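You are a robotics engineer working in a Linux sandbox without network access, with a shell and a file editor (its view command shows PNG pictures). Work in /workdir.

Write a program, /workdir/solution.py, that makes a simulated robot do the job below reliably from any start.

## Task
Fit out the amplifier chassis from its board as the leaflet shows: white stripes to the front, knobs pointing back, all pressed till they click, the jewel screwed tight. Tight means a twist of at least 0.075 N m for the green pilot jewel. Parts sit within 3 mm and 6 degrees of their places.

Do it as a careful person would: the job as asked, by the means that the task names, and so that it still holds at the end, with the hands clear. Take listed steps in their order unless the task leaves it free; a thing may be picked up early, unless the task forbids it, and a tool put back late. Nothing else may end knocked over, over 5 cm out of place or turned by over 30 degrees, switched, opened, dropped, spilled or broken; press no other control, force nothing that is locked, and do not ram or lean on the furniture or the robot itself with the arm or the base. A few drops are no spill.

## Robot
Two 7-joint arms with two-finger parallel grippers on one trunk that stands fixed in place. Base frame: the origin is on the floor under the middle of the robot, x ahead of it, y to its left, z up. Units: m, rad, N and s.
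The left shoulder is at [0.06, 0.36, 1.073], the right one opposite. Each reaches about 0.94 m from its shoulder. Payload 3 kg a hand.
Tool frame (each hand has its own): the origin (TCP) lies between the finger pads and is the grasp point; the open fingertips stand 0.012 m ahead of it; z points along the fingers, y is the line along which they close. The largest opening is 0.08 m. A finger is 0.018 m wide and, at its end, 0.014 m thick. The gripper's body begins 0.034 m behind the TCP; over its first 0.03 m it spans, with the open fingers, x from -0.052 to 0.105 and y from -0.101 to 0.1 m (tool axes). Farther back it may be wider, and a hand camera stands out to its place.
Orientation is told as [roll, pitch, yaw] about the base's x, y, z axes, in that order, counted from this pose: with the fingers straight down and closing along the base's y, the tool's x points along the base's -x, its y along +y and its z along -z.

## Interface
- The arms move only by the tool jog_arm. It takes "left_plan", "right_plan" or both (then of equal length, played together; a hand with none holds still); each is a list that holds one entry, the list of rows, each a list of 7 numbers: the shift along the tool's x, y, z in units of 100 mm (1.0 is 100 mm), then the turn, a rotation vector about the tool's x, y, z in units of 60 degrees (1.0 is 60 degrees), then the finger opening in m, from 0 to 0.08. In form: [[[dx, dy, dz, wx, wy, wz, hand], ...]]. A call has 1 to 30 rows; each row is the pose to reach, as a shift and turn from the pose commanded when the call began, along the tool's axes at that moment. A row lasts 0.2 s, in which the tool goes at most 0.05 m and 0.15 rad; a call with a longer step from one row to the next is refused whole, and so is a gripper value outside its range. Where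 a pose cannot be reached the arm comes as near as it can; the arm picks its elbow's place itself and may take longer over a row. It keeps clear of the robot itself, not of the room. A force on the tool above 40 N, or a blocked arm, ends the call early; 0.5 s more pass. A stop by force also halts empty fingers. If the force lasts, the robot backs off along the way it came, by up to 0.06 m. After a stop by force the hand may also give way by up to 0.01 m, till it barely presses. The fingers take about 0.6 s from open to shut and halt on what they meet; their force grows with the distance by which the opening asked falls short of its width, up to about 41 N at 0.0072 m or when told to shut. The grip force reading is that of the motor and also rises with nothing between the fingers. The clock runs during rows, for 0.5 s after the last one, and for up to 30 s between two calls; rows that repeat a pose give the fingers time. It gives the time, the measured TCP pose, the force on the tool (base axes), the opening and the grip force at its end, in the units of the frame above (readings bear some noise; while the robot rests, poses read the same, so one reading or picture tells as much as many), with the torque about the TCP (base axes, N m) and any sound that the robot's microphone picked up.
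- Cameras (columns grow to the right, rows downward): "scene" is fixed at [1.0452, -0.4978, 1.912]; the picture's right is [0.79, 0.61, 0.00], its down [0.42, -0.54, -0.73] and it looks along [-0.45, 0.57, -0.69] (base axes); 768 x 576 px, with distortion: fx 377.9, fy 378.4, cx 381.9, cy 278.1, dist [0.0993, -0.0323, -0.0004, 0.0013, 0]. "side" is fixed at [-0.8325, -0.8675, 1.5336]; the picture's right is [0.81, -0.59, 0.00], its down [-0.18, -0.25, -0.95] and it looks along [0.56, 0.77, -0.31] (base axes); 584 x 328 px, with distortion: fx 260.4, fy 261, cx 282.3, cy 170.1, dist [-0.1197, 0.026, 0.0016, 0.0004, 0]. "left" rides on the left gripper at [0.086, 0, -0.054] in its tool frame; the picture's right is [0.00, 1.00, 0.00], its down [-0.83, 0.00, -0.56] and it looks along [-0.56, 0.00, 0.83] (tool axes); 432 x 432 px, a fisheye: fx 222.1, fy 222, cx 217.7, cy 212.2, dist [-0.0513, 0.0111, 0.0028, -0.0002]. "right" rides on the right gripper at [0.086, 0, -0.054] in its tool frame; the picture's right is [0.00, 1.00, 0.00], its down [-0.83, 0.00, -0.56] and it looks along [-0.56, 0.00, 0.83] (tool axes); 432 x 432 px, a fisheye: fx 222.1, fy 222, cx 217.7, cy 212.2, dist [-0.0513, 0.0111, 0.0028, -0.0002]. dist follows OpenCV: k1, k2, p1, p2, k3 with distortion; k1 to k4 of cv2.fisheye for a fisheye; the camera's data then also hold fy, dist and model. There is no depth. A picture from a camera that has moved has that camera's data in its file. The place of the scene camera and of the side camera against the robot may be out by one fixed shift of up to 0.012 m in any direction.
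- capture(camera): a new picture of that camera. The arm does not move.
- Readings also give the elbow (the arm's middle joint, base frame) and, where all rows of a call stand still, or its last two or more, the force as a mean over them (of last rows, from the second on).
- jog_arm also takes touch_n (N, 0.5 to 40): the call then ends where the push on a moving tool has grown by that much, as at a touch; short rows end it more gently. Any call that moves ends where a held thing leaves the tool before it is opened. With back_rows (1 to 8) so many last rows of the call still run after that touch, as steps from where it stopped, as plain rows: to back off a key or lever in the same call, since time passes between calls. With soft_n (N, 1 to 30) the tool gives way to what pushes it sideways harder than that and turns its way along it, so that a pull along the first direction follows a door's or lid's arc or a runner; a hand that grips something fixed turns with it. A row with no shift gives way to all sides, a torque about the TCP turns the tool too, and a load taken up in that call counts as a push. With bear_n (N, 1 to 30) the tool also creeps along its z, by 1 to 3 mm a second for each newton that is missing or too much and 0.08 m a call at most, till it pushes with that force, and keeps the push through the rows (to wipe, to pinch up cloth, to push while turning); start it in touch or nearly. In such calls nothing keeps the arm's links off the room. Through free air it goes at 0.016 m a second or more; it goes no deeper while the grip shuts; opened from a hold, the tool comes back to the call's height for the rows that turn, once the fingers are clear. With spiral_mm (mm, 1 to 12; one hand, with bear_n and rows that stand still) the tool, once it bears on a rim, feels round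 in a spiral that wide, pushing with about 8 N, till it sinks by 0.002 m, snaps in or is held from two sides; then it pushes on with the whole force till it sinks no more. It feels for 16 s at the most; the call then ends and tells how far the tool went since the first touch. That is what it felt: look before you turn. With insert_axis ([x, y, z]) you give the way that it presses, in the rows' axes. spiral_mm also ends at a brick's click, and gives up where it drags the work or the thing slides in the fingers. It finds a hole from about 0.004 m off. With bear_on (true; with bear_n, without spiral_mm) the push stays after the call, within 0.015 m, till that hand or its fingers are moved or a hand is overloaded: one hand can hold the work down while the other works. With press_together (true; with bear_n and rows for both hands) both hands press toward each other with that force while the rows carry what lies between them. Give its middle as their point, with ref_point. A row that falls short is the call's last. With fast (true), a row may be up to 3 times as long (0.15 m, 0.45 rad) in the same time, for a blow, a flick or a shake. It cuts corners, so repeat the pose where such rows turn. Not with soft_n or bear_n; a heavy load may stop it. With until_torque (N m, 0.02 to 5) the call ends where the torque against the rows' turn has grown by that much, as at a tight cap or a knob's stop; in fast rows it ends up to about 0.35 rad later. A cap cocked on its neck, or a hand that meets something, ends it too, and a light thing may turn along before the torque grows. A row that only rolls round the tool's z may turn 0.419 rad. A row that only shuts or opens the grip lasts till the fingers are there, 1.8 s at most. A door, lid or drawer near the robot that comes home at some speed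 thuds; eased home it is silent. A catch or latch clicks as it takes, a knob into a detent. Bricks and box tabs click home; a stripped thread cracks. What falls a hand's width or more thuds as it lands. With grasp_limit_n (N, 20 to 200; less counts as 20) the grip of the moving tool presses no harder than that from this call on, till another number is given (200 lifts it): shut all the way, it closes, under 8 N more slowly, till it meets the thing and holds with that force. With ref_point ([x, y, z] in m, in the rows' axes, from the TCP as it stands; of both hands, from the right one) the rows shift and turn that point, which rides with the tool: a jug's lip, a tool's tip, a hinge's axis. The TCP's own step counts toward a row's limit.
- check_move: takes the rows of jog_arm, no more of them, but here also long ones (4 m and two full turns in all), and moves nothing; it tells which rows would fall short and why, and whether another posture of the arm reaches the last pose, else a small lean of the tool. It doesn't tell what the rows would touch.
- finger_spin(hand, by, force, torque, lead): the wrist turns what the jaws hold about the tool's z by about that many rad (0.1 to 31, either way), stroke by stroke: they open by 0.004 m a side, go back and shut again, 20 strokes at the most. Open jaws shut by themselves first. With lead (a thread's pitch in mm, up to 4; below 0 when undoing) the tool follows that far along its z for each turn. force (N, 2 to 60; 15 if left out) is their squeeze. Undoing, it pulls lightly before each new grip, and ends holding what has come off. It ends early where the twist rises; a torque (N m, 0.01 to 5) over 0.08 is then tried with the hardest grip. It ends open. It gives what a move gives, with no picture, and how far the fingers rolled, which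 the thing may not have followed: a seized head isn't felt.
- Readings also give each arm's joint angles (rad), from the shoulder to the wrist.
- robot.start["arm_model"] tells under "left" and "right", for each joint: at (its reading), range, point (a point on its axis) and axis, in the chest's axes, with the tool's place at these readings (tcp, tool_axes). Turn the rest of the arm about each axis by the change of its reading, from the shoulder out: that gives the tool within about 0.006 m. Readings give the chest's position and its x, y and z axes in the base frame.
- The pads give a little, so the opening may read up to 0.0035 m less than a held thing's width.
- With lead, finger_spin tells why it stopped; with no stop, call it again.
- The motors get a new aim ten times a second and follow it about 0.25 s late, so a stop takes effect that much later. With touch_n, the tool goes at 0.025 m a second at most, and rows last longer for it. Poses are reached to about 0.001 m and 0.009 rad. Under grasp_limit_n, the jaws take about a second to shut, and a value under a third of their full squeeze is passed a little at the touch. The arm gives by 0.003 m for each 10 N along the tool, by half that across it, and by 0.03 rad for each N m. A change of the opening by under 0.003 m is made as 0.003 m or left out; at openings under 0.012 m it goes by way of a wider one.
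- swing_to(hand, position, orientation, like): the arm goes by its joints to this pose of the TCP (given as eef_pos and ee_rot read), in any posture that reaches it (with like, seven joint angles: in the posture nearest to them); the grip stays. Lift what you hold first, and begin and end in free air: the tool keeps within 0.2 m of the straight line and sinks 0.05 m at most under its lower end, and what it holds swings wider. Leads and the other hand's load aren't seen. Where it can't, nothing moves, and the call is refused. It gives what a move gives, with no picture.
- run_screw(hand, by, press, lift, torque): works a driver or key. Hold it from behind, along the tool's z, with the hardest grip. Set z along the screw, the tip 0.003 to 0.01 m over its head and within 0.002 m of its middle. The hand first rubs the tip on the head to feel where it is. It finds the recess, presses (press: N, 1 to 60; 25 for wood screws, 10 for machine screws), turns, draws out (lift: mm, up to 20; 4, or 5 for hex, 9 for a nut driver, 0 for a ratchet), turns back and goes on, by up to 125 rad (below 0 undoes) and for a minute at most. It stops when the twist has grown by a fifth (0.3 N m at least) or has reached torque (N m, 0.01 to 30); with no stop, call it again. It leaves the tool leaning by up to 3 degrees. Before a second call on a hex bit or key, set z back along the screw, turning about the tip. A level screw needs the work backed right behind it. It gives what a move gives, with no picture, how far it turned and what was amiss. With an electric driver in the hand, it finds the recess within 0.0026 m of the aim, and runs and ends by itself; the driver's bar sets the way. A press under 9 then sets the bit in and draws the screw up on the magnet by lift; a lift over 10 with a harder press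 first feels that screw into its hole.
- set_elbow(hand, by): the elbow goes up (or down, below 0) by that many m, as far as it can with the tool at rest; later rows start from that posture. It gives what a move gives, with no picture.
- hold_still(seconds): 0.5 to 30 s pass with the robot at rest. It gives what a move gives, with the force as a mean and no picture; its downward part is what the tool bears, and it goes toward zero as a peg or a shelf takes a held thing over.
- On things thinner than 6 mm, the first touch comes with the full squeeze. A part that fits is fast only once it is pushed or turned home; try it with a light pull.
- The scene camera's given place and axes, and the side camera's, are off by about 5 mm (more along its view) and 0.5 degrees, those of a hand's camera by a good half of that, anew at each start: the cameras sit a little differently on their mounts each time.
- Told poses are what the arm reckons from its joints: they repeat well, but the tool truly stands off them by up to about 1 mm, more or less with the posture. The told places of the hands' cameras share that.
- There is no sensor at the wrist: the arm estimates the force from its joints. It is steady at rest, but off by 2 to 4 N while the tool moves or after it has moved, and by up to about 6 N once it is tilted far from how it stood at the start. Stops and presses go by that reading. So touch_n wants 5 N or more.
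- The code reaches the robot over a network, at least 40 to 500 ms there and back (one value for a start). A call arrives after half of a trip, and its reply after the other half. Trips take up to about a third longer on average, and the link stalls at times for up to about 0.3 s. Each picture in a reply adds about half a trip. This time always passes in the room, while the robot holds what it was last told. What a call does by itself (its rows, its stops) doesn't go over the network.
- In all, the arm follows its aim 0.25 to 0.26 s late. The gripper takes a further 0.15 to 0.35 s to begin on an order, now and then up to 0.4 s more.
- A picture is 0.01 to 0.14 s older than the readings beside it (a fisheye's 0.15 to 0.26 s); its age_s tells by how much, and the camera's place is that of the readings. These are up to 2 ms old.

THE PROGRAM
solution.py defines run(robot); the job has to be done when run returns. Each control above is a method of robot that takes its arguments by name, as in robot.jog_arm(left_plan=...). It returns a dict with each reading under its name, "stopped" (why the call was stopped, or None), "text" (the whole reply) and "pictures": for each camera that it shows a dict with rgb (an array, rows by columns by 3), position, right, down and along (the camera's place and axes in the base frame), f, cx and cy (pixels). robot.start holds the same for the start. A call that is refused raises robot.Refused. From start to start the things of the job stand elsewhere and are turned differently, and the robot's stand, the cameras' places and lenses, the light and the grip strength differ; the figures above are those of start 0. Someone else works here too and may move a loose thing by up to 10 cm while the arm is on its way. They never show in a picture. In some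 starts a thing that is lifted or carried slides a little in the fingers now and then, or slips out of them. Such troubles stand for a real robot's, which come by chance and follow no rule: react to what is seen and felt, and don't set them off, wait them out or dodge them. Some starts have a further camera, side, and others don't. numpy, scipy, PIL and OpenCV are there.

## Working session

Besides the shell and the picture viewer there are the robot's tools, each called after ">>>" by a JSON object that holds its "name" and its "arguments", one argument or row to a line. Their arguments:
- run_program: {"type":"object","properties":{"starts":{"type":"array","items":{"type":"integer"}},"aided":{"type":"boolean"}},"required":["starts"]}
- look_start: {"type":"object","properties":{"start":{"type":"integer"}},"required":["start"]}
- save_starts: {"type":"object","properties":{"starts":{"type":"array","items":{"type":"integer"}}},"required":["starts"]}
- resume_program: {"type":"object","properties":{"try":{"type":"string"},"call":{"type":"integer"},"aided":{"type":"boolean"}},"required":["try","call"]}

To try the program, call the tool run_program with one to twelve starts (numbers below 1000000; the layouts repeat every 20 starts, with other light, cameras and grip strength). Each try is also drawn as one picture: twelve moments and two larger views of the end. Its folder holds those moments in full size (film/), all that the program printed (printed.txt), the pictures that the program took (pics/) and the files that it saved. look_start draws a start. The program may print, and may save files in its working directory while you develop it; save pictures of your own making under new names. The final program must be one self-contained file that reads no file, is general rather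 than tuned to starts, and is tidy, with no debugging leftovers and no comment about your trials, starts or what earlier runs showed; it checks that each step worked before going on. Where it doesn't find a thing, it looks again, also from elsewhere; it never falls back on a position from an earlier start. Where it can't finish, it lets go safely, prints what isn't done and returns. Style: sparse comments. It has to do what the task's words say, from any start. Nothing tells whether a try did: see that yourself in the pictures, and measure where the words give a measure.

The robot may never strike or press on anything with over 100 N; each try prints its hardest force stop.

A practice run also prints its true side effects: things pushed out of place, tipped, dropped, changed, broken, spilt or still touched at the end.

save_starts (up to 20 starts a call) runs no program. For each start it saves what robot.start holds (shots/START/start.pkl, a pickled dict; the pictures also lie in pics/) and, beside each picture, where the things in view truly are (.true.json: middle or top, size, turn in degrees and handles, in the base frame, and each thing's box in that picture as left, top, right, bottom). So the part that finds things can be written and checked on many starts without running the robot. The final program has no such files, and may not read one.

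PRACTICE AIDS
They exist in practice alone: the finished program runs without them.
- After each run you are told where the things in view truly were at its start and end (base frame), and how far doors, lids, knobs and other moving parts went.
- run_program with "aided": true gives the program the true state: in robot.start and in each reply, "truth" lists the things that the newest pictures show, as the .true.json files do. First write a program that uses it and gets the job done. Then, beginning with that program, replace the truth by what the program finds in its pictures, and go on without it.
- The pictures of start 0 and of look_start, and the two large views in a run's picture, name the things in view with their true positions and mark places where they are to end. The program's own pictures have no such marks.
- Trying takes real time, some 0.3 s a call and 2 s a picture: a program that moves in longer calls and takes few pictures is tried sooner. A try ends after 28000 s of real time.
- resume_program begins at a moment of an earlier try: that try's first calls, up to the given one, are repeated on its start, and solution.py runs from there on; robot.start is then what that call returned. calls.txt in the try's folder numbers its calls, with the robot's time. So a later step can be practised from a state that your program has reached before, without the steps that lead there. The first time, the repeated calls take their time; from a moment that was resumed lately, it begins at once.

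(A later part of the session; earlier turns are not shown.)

```bash
cd /workdir/dev; ls -la . old; wc -l *.py; cat p1_model.py
```

```text
.:
total 116
drwxr-xr-x 3 agent agent  4096 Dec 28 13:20 .
drwxr-xr-x 8 agent agent  4096 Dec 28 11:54 ..
-rw-r--r-- 1 agent agent 12792 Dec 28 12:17 aided_job.py
-rw-r--r-- 1 agent agent 10312 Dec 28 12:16 aided_job_v1.py
-rw-r--r-- 1 agent agent  3541 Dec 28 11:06 base.py
-rw-r--r-- 1 agent agent   394 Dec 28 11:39 exp_tail.py
-rw-r--r-- 1 agent agent  2212 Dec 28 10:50 geo.py
-rw-r--r-- 1 agent agent  3308 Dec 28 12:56 h.py
-rw-r--r-- 1 agent agent  1787 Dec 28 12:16 mock.py
-rw-r--r-- 1 agent agent   870 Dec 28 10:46 mont.py
drwxr-xr-x 2 agent agent  4096 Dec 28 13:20 old
-rw-r--r-- 1 agent agent  7666 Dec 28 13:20 p1_model.py
-rw-r--r-- 1 agent agent  4616 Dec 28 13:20 p2_arm.py
-rw-r--r-- 1 agent agent  8972 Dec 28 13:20 p3_camera.py
-rw-r--r-- 1 agent agent 12048 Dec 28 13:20 p4_parts.py
-rw-r--r-- 1 agent agent  9824 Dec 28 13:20 p5_scene.py

old:
total 48
drwxr-xr-x 2 agent agent  4096 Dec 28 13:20 .
drwxr-xr-x 3 agent agent  4096 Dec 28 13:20 ..
-rw-r--r-- 1 agent agent  3308 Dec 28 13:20 h.py
-rw-r--r-- 1 agent agent  6196 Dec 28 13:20 p1_model.py
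-rw-r--r-- 1 agent agent  3714 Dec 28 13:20 p2_arm.py
-rw-r--r-- 1 agent agent  9657 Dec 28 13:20 p3_camera.py
-rw-r--r-- 1 agent agent 11383 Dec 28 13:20 p4_parts.py
  213 aided_job.py
  179 aided_job_v1.py
   84 base.py
   10 exp_tail.py
   43 geo.py
   44 h.py
   30 mock.py
   23 mont.py
  216 p1_model.py
   99 p2_arm.py
  199 p3_camera.py
  222 p4_parts.py
  183 p5_scene.py
 1545 total
"""Fits out the valve amplifier chassis from its kit board, in the leaflet's order."""
import copy
from dataclasses import dataclass, field
from functools import cache, cached_property
from itertools import product

import cv2
import numpy as np
from scipy.optimize import least_squares
from scipy.spatial.transform import Rotation

rad = np.radians
UP = np.array([0.0, 0.0, 1.0])


class Trouble(Exception):
    """A step cannot be finished."""


class Setback(Trouble):
    """A try failed, and another may work."""


# ---------------------------------------------------------------- the kit

@dataclass(frozen=True)
class Kind:
    """A kind of part. Heights count from its seat, the face that it stands on."""
    name: str
    radius: float
    height: float
    grip: float        # height of the TCP
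    pins: float        # how far it reaches below its seat
    cup: float         # height of its cup on the board
    travel: float      # from the rim of its place to fully home
    keyed: bool

    @property
    def opening(self):
        return 2 * self.radius + 0.013

    @property
    def squat(self):
        return self.height < 2 * self.radius


JEWEL = Kind('jewel', 0.0105, 0.017, 0.015, 0.0, 0.0, 0.005, False)
KNOB = Kind('knob', 0.011, 0.018, 0.0165, 0.0, 0.0, 0.012, True)
POWER = Kind('power valve', 0.016, 0.088, 0.070, 0.013, 0.014, 0.0125, True)
RECTIFIER = Kind('rectifier', 0.016, 0.068, 0.050, 0.013, 0.014, 0.0125, True)
CAN = Kind('filter can', 0.017, 0.063, 0.050, 0.013, 0.014, 0.0125, True)
PREAMP = Kind('preamp valve', 0.0105, 0.045, 0.032, 0.008, 0.010, 0.007, False)
SHIELD = Kind('shield', 0.014, 0.062, 0.052, 0.0, 0.0, 0.010, False)

# Chassis frame: origin mid deck, x to the back, y to the left. Rectangles are (middle, half size).
DECK = (0.0875, 0.18)
BOARD = ((-0.01, 0.0), (0.115, 0.36))
BOARD_LEVEL, BENCH_LEVEL = -0.048, -0.063
STRIP = -0.049
PILOT = (-0.068, 0.11)
SHAFTS = [(-0.068, -0.05), (-0.068, -0.11)]
OCTALS = [(0.0505, 0.04), (0.0505, -0.03), (-0.018, 0.075), (-0.018, 0.145)]
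NOVALS = [(-0.018, -0.025), (-0.018, -0.08), (-0.018, -0.135)]
OCTAL_TOP, NOVAL_TOP = 0.014, 0.012
TRANSFORMERS = [((0.052, 0.132), (0.027, 0.046), 0.070), ((0.054, -0.125), (0.024, 0.040), 0.056)]
LETTERING = ([((-0.069, y), (0.008, 0.013)) for y in (-0.002, 0.022, 0.046, 0.07, 0.142)]
             + [((-0.084, y), (0.005, 0.016)) for _, y in SHAFTS] + [((-0.042, y), (0.005, 0.019)) for _, y in NOVALS])
LEAFLET = (0.15, 0.42, 0.263)

# The leaflet's steps: kind, place on the deck, height of the seat over the deck.
STEPS = ([(JEWEL, PILOT, 0.005)] + [(KNOB, p, 0.002) for p in SHAFTS]
         + [(POWER, p, OCTAL_TOP) for p in OCTALS[:2]]
         + [(RECTIFIER, OCTALS[2], OCTAL_TOP), (CAN, OCTALS[3], OCTAL_TOP)]
         + [(PREAMP, p, NOVAL_TOP + 0.001) for p in NOVALS] + [(SHIELD, p, 0.002) for p in NOVALS])


@dataclass(eq=False)
class Part:
    kind: Kind
    seat: np.ndarray = None
    axis: np.ndarray = None
    known: bool = False
    fitted: bool = False
    readings: list = field(default_factory=list)       # of its mark: (turn, weight)

    def put(self, seat, axis=UP):
        self.seat, self.axis, self.known, self.readings = seat, axis, True, []

    @property
    def upright(self):
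        return self.axis[2] > 0.99

    @property
    def middle(self):
        return self.seat + self.axis * self.kind.height / 2

    def mark(self):
        """(turn, weight); at turn 0 a stripe is to the robot and a pointer away from it."""
        if not any(weight for _, weight in self.readings):
            return 0.0, 0.0
        turns, weights = np.array(self.readings).T
        agreeing = (np.abs(wrap(turns - turns[:, None])) < rad(10)) * weights
        weights = agreeing[agreeing.sum(1).argmax()]
        return np.angle(weights @ np.exp(1j * turns)), weights.sum()


# ---------------------------------------------------------------- geometry

@dataclass
class Frame:
    origin: np.ndarray
    yaw: float

    def at(self, xy, z=0.0):
        return self.world(np.array([xy[0], xy[1], z]))

    def world(self, points):
        return self.origin + points @ yawed(self.yaw).T

    def local(self, points):
        return (points - self.origin) @ yawed(self.yaw)


def yawed(angle):
    c, s = np.cos(angle), np.sin(angle)
    return np.array([[c, -s, 0], [s, c, 0], [0, 0, 1.0]])


def wrap(angle):
    return (angle + np.pi) % (2 * np.pi) - np.pi


def unit(v):
    return v / (np.linalg.norm(v, axis=-1, keepdims=True) + 1e-12)


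def apart(a, b):
    return np.linalg.norm((a - b)[..., :2], axis=-1)


def within(points, centre, radius):
    return apart(points[..., :2], np.array(centre[:2])) < radius


def inside(points, centre, half):
    return (np.abs(points[..., :2] - centre) < half).all(-1)


def lattice(*axes):
    return np.stack(np.meshgrid(*axes, indexing='ij'), -1)


def plan_grid(half_x, half_y, pitch):
    return lattice(*(np.arange(-round(h / pitch), round(h / pitch) + 1) * pitch for h in (half_x, half_y)), [0.0])[:, :, 0]


def box_shell(x, y, z, pitch=0.008):
    grid = lattice(*(np.linspace(a, b, int(np.ceil(abs(b - a) / pitch)) + 1) for a, b in (x, y, z)))
    inner = np.zeros(grid.shape[:3], bool)
    inner[1:-1, 1:-1, 1:-1] = True
    return grid[~inner]


def ring(axis, angles):
    """Directions round the axis; on an upright one, 0 is to the back."""
    across = unit(np.cross(axis, [1.0, 1e-6, 0]))
    return np.outer(np.cos(angles), np.cross(across, axis)) + np.outer(np.sin(angles), across)


def outline(kind, seat, axis, extra=0.0):
    heights = np.linspace(-kind.pins - extra, kind.height + extra, 9)
    return (seat + heights[:, None, None] * axis + (kind.radius + extra) * ring(axis, rad(np.arange(0, 360, 30)))).reshape(-1, 3)


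# ---------------------------------------------------------------- the hand
# A pose is [x, y, z, yaw, tilt, roll]. Tilt leans the fingers toward the yaw; roll lifts one end of the hand.

FINGERS_DOWN = np.diag([-1.0, 1.0, -1.0])
PALM = np.vstack([
    box_shell((-0.021, 0.021), (-0.102, 0.102), (-0.034, -0.05)),
    box_shell((-0.026, 0.026), (-0.102, 0.102), (-0.065, -0.13), 0.018),
    box_shell((-0.052, -0.028), (-0.017, 0.017), (-0.046, -0.087), 0.012),
    box_shell((0.074, 0.112), (-0.013, 0.013), (-0.048, -0.09), 0.013),
    box_shell((0.03, 0.074), (-0.005, 0.005), (-0.07, -0.09), 0.015),
    box_shell((-0.045, 0.045), (-0.045, 0.045), (-0.11, -0.24), 0.03)])
FINGER = [box_shell((-0.009, 0.009), (0, 0.015), (0.012, -0.006), 0.006),
          box_shell((-0.0105, 0.0105), (0.005, 0.027), (-0.018, -0.034), 0.008)]


def pose_at(position, yaw=0.0, tilt=0.0, roll=0.0):
    return np.array([*position, yaw, tilt, roll])


def shifted(pose, by):
    return pose + np.r_[by, 0, 0, 0]


def tool_axes(poses):
    angles = poses.reshape(-1, 6)[:, [4, 5, 3]] * [-1, 1, 1]
    return (Rotation.from_euler('yxz', angles).as_matrix() @ FINGERS_DOWN).reshape(*poses.shape[:-1], 3, 3)


def placed(poses, shape):
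    return poses[..., None, :3] + shape @ np.swapaxes(tool_axes(poses), -1, -2)


def fingers(opening, boxes=FINGER):
    return [(box + [0, opening / 2, 0]) * [1, side, 1] for box in boxes for side in (1, -1)]


def in_the_way(opening):
    """The pieces of the hand that its own camera sees."""
    finger = [box_shell((-0.010, 0.010), (-0.001, 0.016), (0.013, -0.008), 1),
              box_shell((-0.0115, 0.0115), (0.003, 0.029), (-0.008, -0.036), 1)]
    return fingers(opening, finger) + [box_shell(x, (y, y + 0.026), z, 0.02) for y in np.arange(-0.104, 0.1, 0.026)
                                       for x, z in (((-0.021, 0.023), (-0.033, -0.05)), ((0.02, 0.03), (-0.036, -0.13)))]
```

```bash
cd /workdir/dev; cat p3_camera.py
```

```text
# ---------------------------------------------------------------- pictures

@dataclass
class Camera:
    mount: np.ndarray = field(default_factory=lambda: np.zeros(6))     # off its told place: shift and turn
    grey: np.ndarray = field(default_factory=lambda: np.zeros(3))      # how it shows the deck


class View:
    """A picture of a hand's fisheye camera."""

    def __init__(self, picture, camera):
        self.rgb = picture['rgb'].astype(np.float32)
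        self.camera = camera
        self.told = np.array(picture['position'], float)
        self.told_axes = Rotation.from_matrix([picture['right'], picture['down'], picture['along']]).as_matrix()
        self.focal = np.array([picture['f'], picture.get('fy', picture['f'])])
        self.middle = np.array([picture['cx'], picture['cy']])
        self.lens = [*picture['dist'][3::-1], 1]
        rows, columns = np.indices(self.rgb.shape[:2])
        self.valid = np.float32(np.hypot(columns - self.middle[0], rows - self.middle[1]) < 1.03 * self.focal[0])

    def without(self, bodies):
        view = copy.copy(self)
        view.valid = self.valid.copy()
        for points in bodies:
            cv2.fillConvexPoly(view.valid, cv2.convexHull(self.project(points).astype(np.int32)), 0)
        return view

    @property
    def eye(self):
        return self.told + self.camera.mount[:3] @ self.told_axes

    @property
    def axes(self):
        return Rotation.from_rotvec(self.camera.mount[3:]).as_matrix() @ self.told_axes

    def project(self, points):
        q = (points - self.eye) @ self.axes.T
        r = np.hypot(q[..., 0], q[..., 1]) + 1e-12
        t = np.minimum(np.arctan2(r, q[..., 2]), 1.6)
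        return q[..., :2] * (t * np.polyval(self.lens, t * t) / r)[..., None] * self.focal + self.middle

    @cached_property
    def tones(self):
        r, g, b = cv2.split(np.log(cv2.GaussianBlur(self.rgb, (0, 0), 0.7) + 8))
        return np.dstack([r - g, b - g, (r + g + b) / 3])

    @cached_property
    def slopes(self):
        du, dv = (cv2.Sobel(self.tones * np.float32([1.5, 1.5, 1]), -1, *order, scale=1 / 8) for order in ((1, 0), (0, 1)))
        return np.dstack([(du * du).sum(-1), (du * dv).sum(-1), (dv * dv).sum(-1)])

    @cached_property
    def broad_slopes(self):
        return cv2.GaussianBlur(self.slopes, (0, 0), 2.0)

    @staticmethod
    def pick(pixels, *images):
        """Each image's values at the pixels; 0 outside it."""
        flat = pixels.astype(np.float32).reshape(-1, 2)
        grid = np.resize(flat, (len(flat) // 256 + 1, 256, 2))
        return [cv2.remap(image, grid, None, cv2.INTER_LINEAR).reshape(-1, *image.shape[2:])[:len(flat)]
                .reshape(*pixels.shape[:-1], *image.shape[2:]) for image in images]

    def sample(self, points, *images):
        return self.pick(self.project(points), *images)


# ---------------------------------------------------------------- finding the chassis

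def deck_drawing(pitch):
    grid = plan_grid(DECK[0] + 0.008, DECK[1], pitch)
    cream, black = (160, 140, 100), (30, 28, 28)
    drawing = np.full(grid.shape, (110, 80, 45), np.float32)
    drawing[np.abs(grid[..., 0]) < DECK[0]] = 75, 78, 78
    drawing[(grid[..., 0] > -DECK[0]) & (grid[..., 0] < STRIP)] = cream
    for centre, half, _ in TRANSFORMERS:
        drawing[inside(grid, centre, half)] = black
    for places, radius, hole in ((OCTALS, 0.017, 0.005), (NOVALS, 0.0125, 0.006)):
        for place in places:
            drawing[within(grid, np.add(place, (0.004, 0)), radius)] = cream
            drawing[within(grid, np.add(place, (0.006, 0)), hole)] = black
    return cv2.GaussianBlur(drawing, (0, 0), 0.8)


def spot_chassis(views, pitch=0.004):
    """(match, frame) of the likeliest deck in front of the robot."""
    drawing, grid = deck_drawing(pitch), plan_grid(0.34, 0.56, pitch)
    inner = grid[drawing.shape[0] // 2:, drawing.shape[1] // 2:]

    def best(heights, yaws):
        found = []
        for z in heights:
            for yaw in yaws:
                frame = Frame(np.array([0.68, 0.0, z]), yaw)
                match = sum(cv2.matchTemplate(v.sample(frame.world(grid), v.rgb)[0], drawing, cv2.TM_CCOEFF_NORMED)
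                            for v in views) / len(views)
                at = np.unravel_index(match.argmax(), match.shape)
                found.append((match[at], Frame(frame.world(inner[at]), yaw)))
        return max(found, key=lambda f: f[0])

    _, rough = best(np.arange(0.76, 1.07, 0.03), rad(np.arange(-32, 33, 8)))
    return best(rough.origin[2] + np.arange(-0.02, 0.021, 0.005), rough.yaw + rad(np.arange(-4, 5, 2)))


MARK_PITCH = 0.0005


def detail(rgb):
    grey = np.log(rgb.mean(-1) + 25, dtype=np.float32)
    return cv2.GaussianBlur(grey, (0, 0), 1.0) - cv2.GaussianBlur(grey, (0, 0), 4.0)


@cache
def socket_marks():
    """Landmarks as (place in the chassis frame, look from above)."""
    grid = plan_grid(0.022, 0.022, MARK_PITCH)
    octal = within(grid, (0, 0), 0.017) & ~within(grid, (0, 0), 0.0043) & ~within(grid, (-0.0052, 0), 0.0014)
    for angle in rad(np.arange(22.5, 360, 45)):
        octal &= ~within(grid, 0.0087 * yawed(angle)[:, 0], 0.0015)
    noval = within(grid, (0, 0), 0.0125) & ~within(grid, (0, 0), 0.0071)
    octal, noval = (detail(50.0 + 100 * face[..., None]) for face in (octal, noval))
    return ([(np.array([*p, OCTAL_TOP]), octal[19:-19, 19:-19]) for p in OCTALS]
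            + [(np.array([*p, NOVAL_TOP]), noval[16:-16, 16:-16]) for p in NOVALS])


def printed_marks(views, chassis):
    """Landmarks learnt from the lettering, each from the nearest view."""
    marks = []
    for centre, half in LETTERING:
        place = np.array([*centre, 0])
        view = min(views, key=lambda v: np.linalg.norm(v.eye - chassis.world(place)))
        grid = plan_grid(*np.add(half, 12 * MARK_PITCH), MARK_PITCH)
        marks.append((place, detail(view.sample(chassis.world(grid + place), view.rgb)[0])[12:-12, 12:-12]))
    return marks


def sightings(view, chassis, marks, slack):
    """(view, place, pixel) of the landmarks that show within slack of where they are expected."""
    found = []
    for place, look in marks:
        half = (np.array(look.shape) // 2) * MARK_PITCH
        grid = plan_grid(*(half + slack), MARK_PITCH)
        rgb, valid = view.sample(chassis.world(grid + place), view.rgb, view.valid)
        if unit(view.eye - chassis.world(place))[2] < 0.55:
            continue
        match = cv2.matchTemplate(detail(rgb), look, cv2.TM_CCOEFF_NORMED)
        i, j = np.unravel_index(match.argmax(), match.shape)
        if match[i, j] < 0.55 or not (0 < i < len(match) - 1 and 0 < j < len(match) - 1):
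            continue
        if valid[i:i + look.shape[0], j:j + look.shape[1]].min() < 1:
            continue
        peak = [k + (c - a) / (2 * (2 * b - a - c)) for k, (a, b, c) in ((i, match[i - 1:i + 2, j]), (j, match[i, j - 1:j + 2]))]
        offset = (np.array(peak) - len(match) // 2) * MARK_PITCH
        found.append((view, place, view.project(chassis.world(place + [*offset, 0]))))
    return found


def adjust(chassis, seen, mounts, level=None):
    """Fits the chassis and the camera mounts to the sightings; gives the frame and the misses in pixels."""
    def misses(x):
        for mount, values in zip(mounts, x[4:].reshape(-1, 6)):
            mount[:] = values
        frame = Frame(x[:3], x[3])
        return np.array([view.project(frame.world(place)) - pixel for view, place, pixel in seen])

    def residuals(x):
        off_level = 0 if level is None else (x[2] - level) / 0.0001
        return np.r_[misses(x).ravel(), off_level, (x[4:].reshape(-1, 6) / np.repeat([0.004, 0.007], 3)).ravel()]

    x = least_squares(residuals, np.r_[chassis.origin, chassis.yaw, np.ravel(mounts)], loss='soft_l1', x_scale=0.002).x
    return Frame(x[:3], x[3]), np.linalg.norm(misses(x), axis=1)


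def drift(view, chassis, marks):
    """How far the chassis has slid, as (x, y, yaw); None if too little of it shows."""
    seen = sightings(view, chassis, marks, 0.005)
    if len(seen) < 3:
        return None
    places, pixels = (np.array(column) for column in list(zip(*seen))[1:])

    def residuals(x):
        frame = Frame(chassis.origin + [*x[:2], 0], chassis.yaw + x[2])
        return np.r_[(view.project(frame.world(places)) - pixels).ravel() / 0.6, x[2] / 0.002]

    fit = least_squares(residuals, np.zeros(3), loss='cauchy', x_scale=0.001)
    return fit.x if (np.abs(fit.fun[:-1].reshape(-1, 2)).max(1) < 2).sum() >= 3 else None


def balance(views, chassis):
    """Takes each camera's grey from the cream strip."""
    strip = chassis.world(plan_grid(0.01, DECK[1] - 0.02, 0.003) + [PILOT[0], 0, 0]).reshape(-1, 3)
    for view in views:
        samples = [tones[valid > 0.99] for tones, valid in
                   (v.sample(strip, v.tones, v.valid) for v in views if v.camera is view.camera)]
        view.camera.grey = np.median(np.vstack(samples), 0) - (0.11, -0.19, 0.57)
```

```bash
cd /workdir/dev; cat p4_parts.py
```

```text
# ---------------------------------------------------------------- finding the parts

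# Colours against the deck's grey: log red/green, log blue/green, log brightness; then their spreads.
COLOURS = {
    'glass': ((0.03, -0.01, 0.20), (0.08, 0.08, 0.50)),
    'chrome': ((0.06, -0.04, 0.15), (0.08, 0.10, 0.70)),
    'steel': ((0.08, -0.08, 0.45), (0.07, 0.11, 0.50)),
    'black': ((0.10, -0.10, -1.2), (0.25, 0.30, 0.50)),
    'hollow': ((0.25, -0.35, -0.9), (0.30, 0.40, 0.55)),
    'brown': ((0.44, -0.40, -0.4), (0.12, 0.20, 0.60)),
    'oxblood': ((0.58, -0.22, -0.6), (0.20, 0.25, 0.60)),
    'blue': ((-0.12, 0.48, -0.2), (0.20, 0.25, 0.70)),
    'green': ((-0.80, -0.62, -0.2), (0.35, 0.30, 0.70)),
    'mirror': ((0.17, -0.25, 0.1), (0.20, 0.25, 0.90))}


def dome(radius, foot, top, colour):
    return [(radius * np.cos(a), foot + (top - foot) * np.sin(a), colour) for a in rad(np.arange(15, 91, 15))]


# Outlines from the middle of the seat to the top, in mm: radius, height, colour on the way there.
PROFILES = {
    JEWEL: [(5, 0, 'hollow'), (10.5, 0, 'mirror'), (10.5, 9.5, 'mirror'), (8, 10, 'mirror')] + dome(8, 10, 17.4, 'green'),
    KNOB: [(10.8, 0, 'oxblood'), (10.5, 17.7, 'oxblood'), (0, 17.7, 'oxblood')],
    POWER: [(16, 0, 'black'), (16, 20, 'black'), (16, 69, 'glass'), (16, 73, 'chrome')] + dome(16, 73, 89, 'chrome'),
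    RECTIFIER: [(16, 0, 'hollow'), (16, 22, 'brown'), (15, 22, 'brown'), (15, 56, 'glass')] + dome(15, 56, 68.4, 'chrome'),
    CAN: [(17, 0, 'black'), (17, 5, 'black'), (17, 62, 'blue'), (14.6, 63, 'blue'), (0, 63, 'steel')],
    PREAMP: [(10.5, 0, 'glass'), (10.5, 36, 'glass'), (10.5, 38.5, 'chrome')] + dome(10.5, 38.5, 45, 'chrome'),
    SHIELD: [(12.5, 0, 'hollow'), (13.8, 0, 'steel'), (13.6, 62, 'steel'), (7, 62, 'steel'), (0, 62, 'hollow')]}


@cache
def skin(kind):
    """Sample points of a kind: on its flanks, round its rims and on its faces."""
    flanks, rims, faces = [], [], []
    a, before, was = np.zeros(2), None, None
    for *b, colour in PROFILES[kind]:
        b = np.array(b) / 1000
        length = np.linalg.norm(b - a)
        normal = unit(b - a)[::-1] * [1, -1]
        if before is not None and (colour != was or normal @ before < 0.9):
            rims += [(*a, angle, *before, *normal) for angle in np.arange(0, 6.28, 0.006 / max(a[0], 0.006))]
        count = int(np.ceil(length / 0.005))
        for t in (np.arange(count) + 0.5) / count:
            r, h = a + t * (b - a)
            flanks += [(r, h, side, *normal, length / count) for side in (-1, 1) if normal[0] > 0.1]
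            faces += [(r, h, angle, *normal, r * length / count, *np.ravel(COLOURS[colour]))
                      for angle in rad(np.arange(0, 360, 45) + 22.5 * (len(faces) % 16 > 0))]
        a, before, was = b, normal, colour
    return [np.array(rows).T for rows in (flanks, rims, faces)]


def evidence(kind, view, seats, axes, rough=False):
    """For each pose: how well the edges and the colours agree, and the share of the part that is in the picture."""
    flanks, rims, faces = (rows[:, ::3 if rough else 1] for rows in skin(kind))
    slopes = view.broad_slopes if rough else view.slopes
    seats, axes = seats[:, None], axes[:, None]
    to_eye = view.eye - seats
    up = (to_eye * axes).sum(-1)
    front = unit(to_eye - up[..., None] * axes)
    out, side = (to_eye * front).sum(-1), np.cross(axes, front)

    def place(r, h, angle):
        radial = np.cos(angle)[..., None] * front + np.sin(angle)[..., None] * side
        return seats + r[:, None] * radial + h[:, None] * axes, radial

    def facing(r, h, angle, normal):
        return normal[0] * (out * np.cos(angle) - r) + normal[1] * (up - h)

    r, h, sign, *normal, length = flanks
    cosine = (r - normal[1] * (up - h) / normal[0]) / (out + 1e-9)
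    flank, radial = place(r, h, sign * np.arccos(np.clip(cosine, -1, 1)))
    flank_way = np.cross(normal[0][:, None] * radial + normal[1][:, None] * axes, unit(view.eye - flank))
    r, h, angle = rims[:3]
    rim, radial = place(r, h, angle)
    shows = np.maximum(facing(r, h, angle, rims[3:5]), facing(r, h, angle, rims[5:7])) > 0
    points, ways = np.concatenate([flank, rim], 1), np.concatenate([flank_way, np.cross(axes, radial)], 1)
    weight = np.concatenate([(np.abs(cosine) < 1) * length, shows * 0.004], 1)
    pixels = view.project(points)
    tu, tv = np.moveaxis(unit(view.project(points + 0.001 * ways) - pixels), -1, 0)
    (uu, uv, vv), valid = (np.moveaxis(x, -1, 0) for x in view.pick(pixels, slopes, view.valid[..., None]))
    across = np.sqrt(np.maximum(tv * tv * uu - 2 * tu * tv * uv + tu * tu * vv, 0))
    along = np.sqrt(np.maximum(uu + vv - across ** 2, 0))
    seen = weight * valid[0]
    edges = (seen * (across - along) / (across + along + 0.08)).sum(1) / (seen.sum(1) + 1e-9)

    r, h, angle, *normal, area = faces[:6]
    tones, valid = view.sample(place(r, h, angle)[0], view.tones, view.valid)
    area = area * np.maximum(facing(r, h, angle, normal), 0) * valid
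    alike = np.exp(-0.5 * (((tones - view.camera.grey - faces[6:9].T) / faces[9:].T) ** 2).sum(-1))
    patches = faces[6][:, None] == np.unique(faces[6])
    sizes = np.sqrt(area @ patches) + 1e-9
    return edges, ((area * alike) @ patches / sizes).sum(1) / sizes.sum(1), seen.sum(1) / (weight.sum(1) + 1e-9)


def likeness(kind, views, seats, axes, colour_weight=0.5, rough=False):
    total = shown = 0
    for view in views:
        edges, colours, share = evidence(kind, view, seats, axes, rough)
        total, shown = total + share * (edges + colour_weight * colours), shown + share
    return total / np.maximum(shown, 0.6 * min(len(views), 2))


def refine(kind, views, seat, axis, shifts, leans=(), pivot=0.0, rounds=7, count=120, colour_weight=0.3):
    """(likeness, seat, axis) of the best pose within about those shifts and leans of the given one."""
    moves = np.array([[*s, 0, 0, 0] for s in shifts] + [[0, 0, 0, *lean] for lean in leans])
    rng = np.random.default_rng(0)
    mean, spread = np.zeros(len(moves)), np.eye(len(moves))
    for _ in range(rounds):
        tries = np.vstack([mean, rng.multivariate_normal(mean, spread, count)])
        axes = unit(axis + tries @ moves[:, 3:])
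        seats = seat + tries @ moves[:, :3] + pivot * (axis - axes)
        scores = likeness(kind, views, seats, axes, colour_weight)
        top = tries[np.argsort(0.003 * (tries ** 2).sum(1) - scores)[:count // 10]]
        mean, spread = top.mean(0), np.cov(top.T).reshape(spread.shape) + 0.1 * spread
    return scores[0], seats[0], axes[0]


def hunt(kind, views, seats, axes, count):
    """The best few of many poses, by a rough look, as (seat, axis)."""
    scores = np.concatenate([likeness(kind, views, seats[k:k + 1500], axes[k:k + 1500], 1.0, True)
                             for k in range(0, len(seats), 1500)])
    middles, found = seats + axes * kind.height / 2, []
    for _ in range(count):
        k = scores.argmax()
        found.append((seats[k], axes[k]))
        scores[(np.linalg.norm(middles - middles[k], axis=1) < 0.015) & (axes @ axes[k] > 0.85)] = -1
    return found


def in_hand(kind, view, pose, axis, grip):
    """(likeness, seat, axis) of a held part, which can only slide between the pads and turn about their line."""
    across = tool_axes(pose)[:, 1]
    sideways = unit(np.cross(across, axis))
    axis = np.cross(sideways, across)
    slides, shifts, leans = lattice(np.arange(-0.018, 0.007, 0.002), np.arange(-0.006, 0.007, 0.002),
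                                    rad(np.arange(-16, 17, 4))).reshape(-1, 3, 1).transpose(1, 0, 2)
    axes = np.cos(leans) * axis + np.sin(leans) * sideways
    seats = pose[:3] + shifts * sideways + (slides - grip) * axes
    k = likeness(kind, [view], seats, axes, 0.3).argmax()
    still, slid = (refine(kind, [view], *start, [0.0012 * sideways, 0.0015 * axis, 0.0005 * across], [0.02 * sideways], grip)
                   for start in ((pose[:3] - grip * axis, axis), (seats[k], axes[k])))
    return slid if slid[0] > still[0] + 0.04 else still


def pointer(view, seat, axis):
    """(turn, weight) of a knob's yellow pointer."""
    top = seat + (KNOB.height + 0.0003) * axis
    outward, sideways = np.linspace(0.002, 0.0085, 14), np.linspace(-0.0024, 0.0024, 25)

    def yellow(points):
        tones, valid = view.sample(points, view.tones, view.valid)
        return (tones @ [-1.0, -1.0, 0.4]) * (valid.min() > 0.99)

    angles = rad(np.arange(0, 360, 4))
    rays = np.median(yellow(top + outward[:, None, None] * ring(axis, angles)), 0)
    turn = angles[rays.argmax()]
    if rays.max() - np.median(rays) < 0.5:
        return 0.0, 0.0
    for _ in range(3):
        along, across = ring(axis, turn + np.array([0, np.pi / 2]))
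        band = yellow(top + outward[:, None, None] * along + sideways[:, None] * across)
        band = np.maximum(band - (band.max(1, keepdims=True) + np.median(rays)) / 2, 1e-9)
        slope, offset = np.polyfit(outward, band @ sideways / band.sum(1), 1)
        turn, top = turn + slope, top + offset * across
    return wrap(turn), 0.01 * max(unit(view.eye - top) @ axis, 0) ** 2 / ((view.eye - top) ** 2).sum()


def stripe(kind, view, seat, axis):
    """(turn, weight) of a valve's or the can's white stripe."""
    angles = rad(np.arange(0, 360, 2))
    heights = np.linspace(0.012, 0.05, 12) if kind is CAN else np.linspace(0.004, 0.017, 8)
    radial = ring(axis, angles)
    points = seat + heights[:, None, None] * axis + (kind.radius + 0.0009) * radial
    tones, valid = view.sample(points, view.tones, view.valid)
    tones = tones - view.camera.grey
    white = np.median(tones[..., 2] - np.abs(tones[..., :2]).sum(-1), 0)
    to_eye = view.eye - points.mean(0)
    facing = (radial * unit(to_eye - np.outer(to_eye @ axis, axis))).sum(-1)
    flank = np.maximum(np.roll(white, 9), np.roll(white, -9))
    ridge = np.where((facing > 0.45) & (valid.mean(0) > 0.7), white - flank, 0)
    k = ridge.argmax()
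    if ridge[k] < 0.5:
        return 0.0, 0.0
    near = np.arange(k - 9, k + 10)
    bright = np.maximum(white.take(near, mode='wrap') - white[k] + 0.6 * ridge[k], 0)
    return wrap(rad(2 * np.average(near, weights=bright)) + np.pi), min(ridge[k], 1.2) * facing[k] ** 4 * 0.02 / (to_eye[k] ** 2).sum()


def read_turn(kind, view, seat, axis):
    """The mark is read against the outline in the same picture, so that the camera's own error drops out."""
    sideways = unit(np.cross(axis, view.eye - seat))
    if kind is KNOB:
        return pointer(view, refine(kind, [view], seat, axis, 0.0007 * np.eye(3)[:2], rounds=4, count=60)[1], axis)
    _, seat, axis = refine(kind, [view], seat, axis, [0.0007 * sideways], [0.008 * sideways], rounds=4, count=60)
    return stripe(kind, view, seat, axis)


def spot_leaflet(views, chassis):
    """(contrast, frame) of the white panel that leans beside the board."""
    depth, width, height = LEAFLET
    ups, acrosses = np.linspace(0.02, 0.9, 16), np.linspace(0.01, 0.3, 12)

    def border(sign, inset):
        up, across = np.r_[ups, 0 * acrosses + inset / height], np.r_[0 * ups + inset / width, acrosses]
        return np.c_[(up - 0.5) * depth, sign * (across - 0.5) * width, up * height]

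    def contrast(view, middles, sign, yaw):
        (inner, seen), (outer, _) = (view.sample(middles + border(sign, inset) @ yawed(yaw).T, view.tones, view.valid)
                                     for inset in (0.004, -0.004))
        return (np.clip((inner - outer) @ [-1.0, 1.0, 1.0], -1, 1) * seen).mean(1)

    found = []
    for sign in (1, -1):
        middles = chassis.world(plan_grid(0.14, 0.06, 0.003).reshape(-1, 1, 3) + [0, sign * (BOARD[1][1] + width / 2 + 0.04), BENCH_LEVEL])
        near = [v for v in views if sign * chassis.local(v.eye)[1] > 0.1]
        for yaw in chassis.yaw + rad(np.arange(-12, 13, 1.5)):
            scores = sum(contrast(view, middles, sign, yaw) for view in near) / len(near)
            found.append((scores.max(), Frame(middles[scores.argmax(), 0], yaw)))
    return max(found, key=lambda f: f[0])
```

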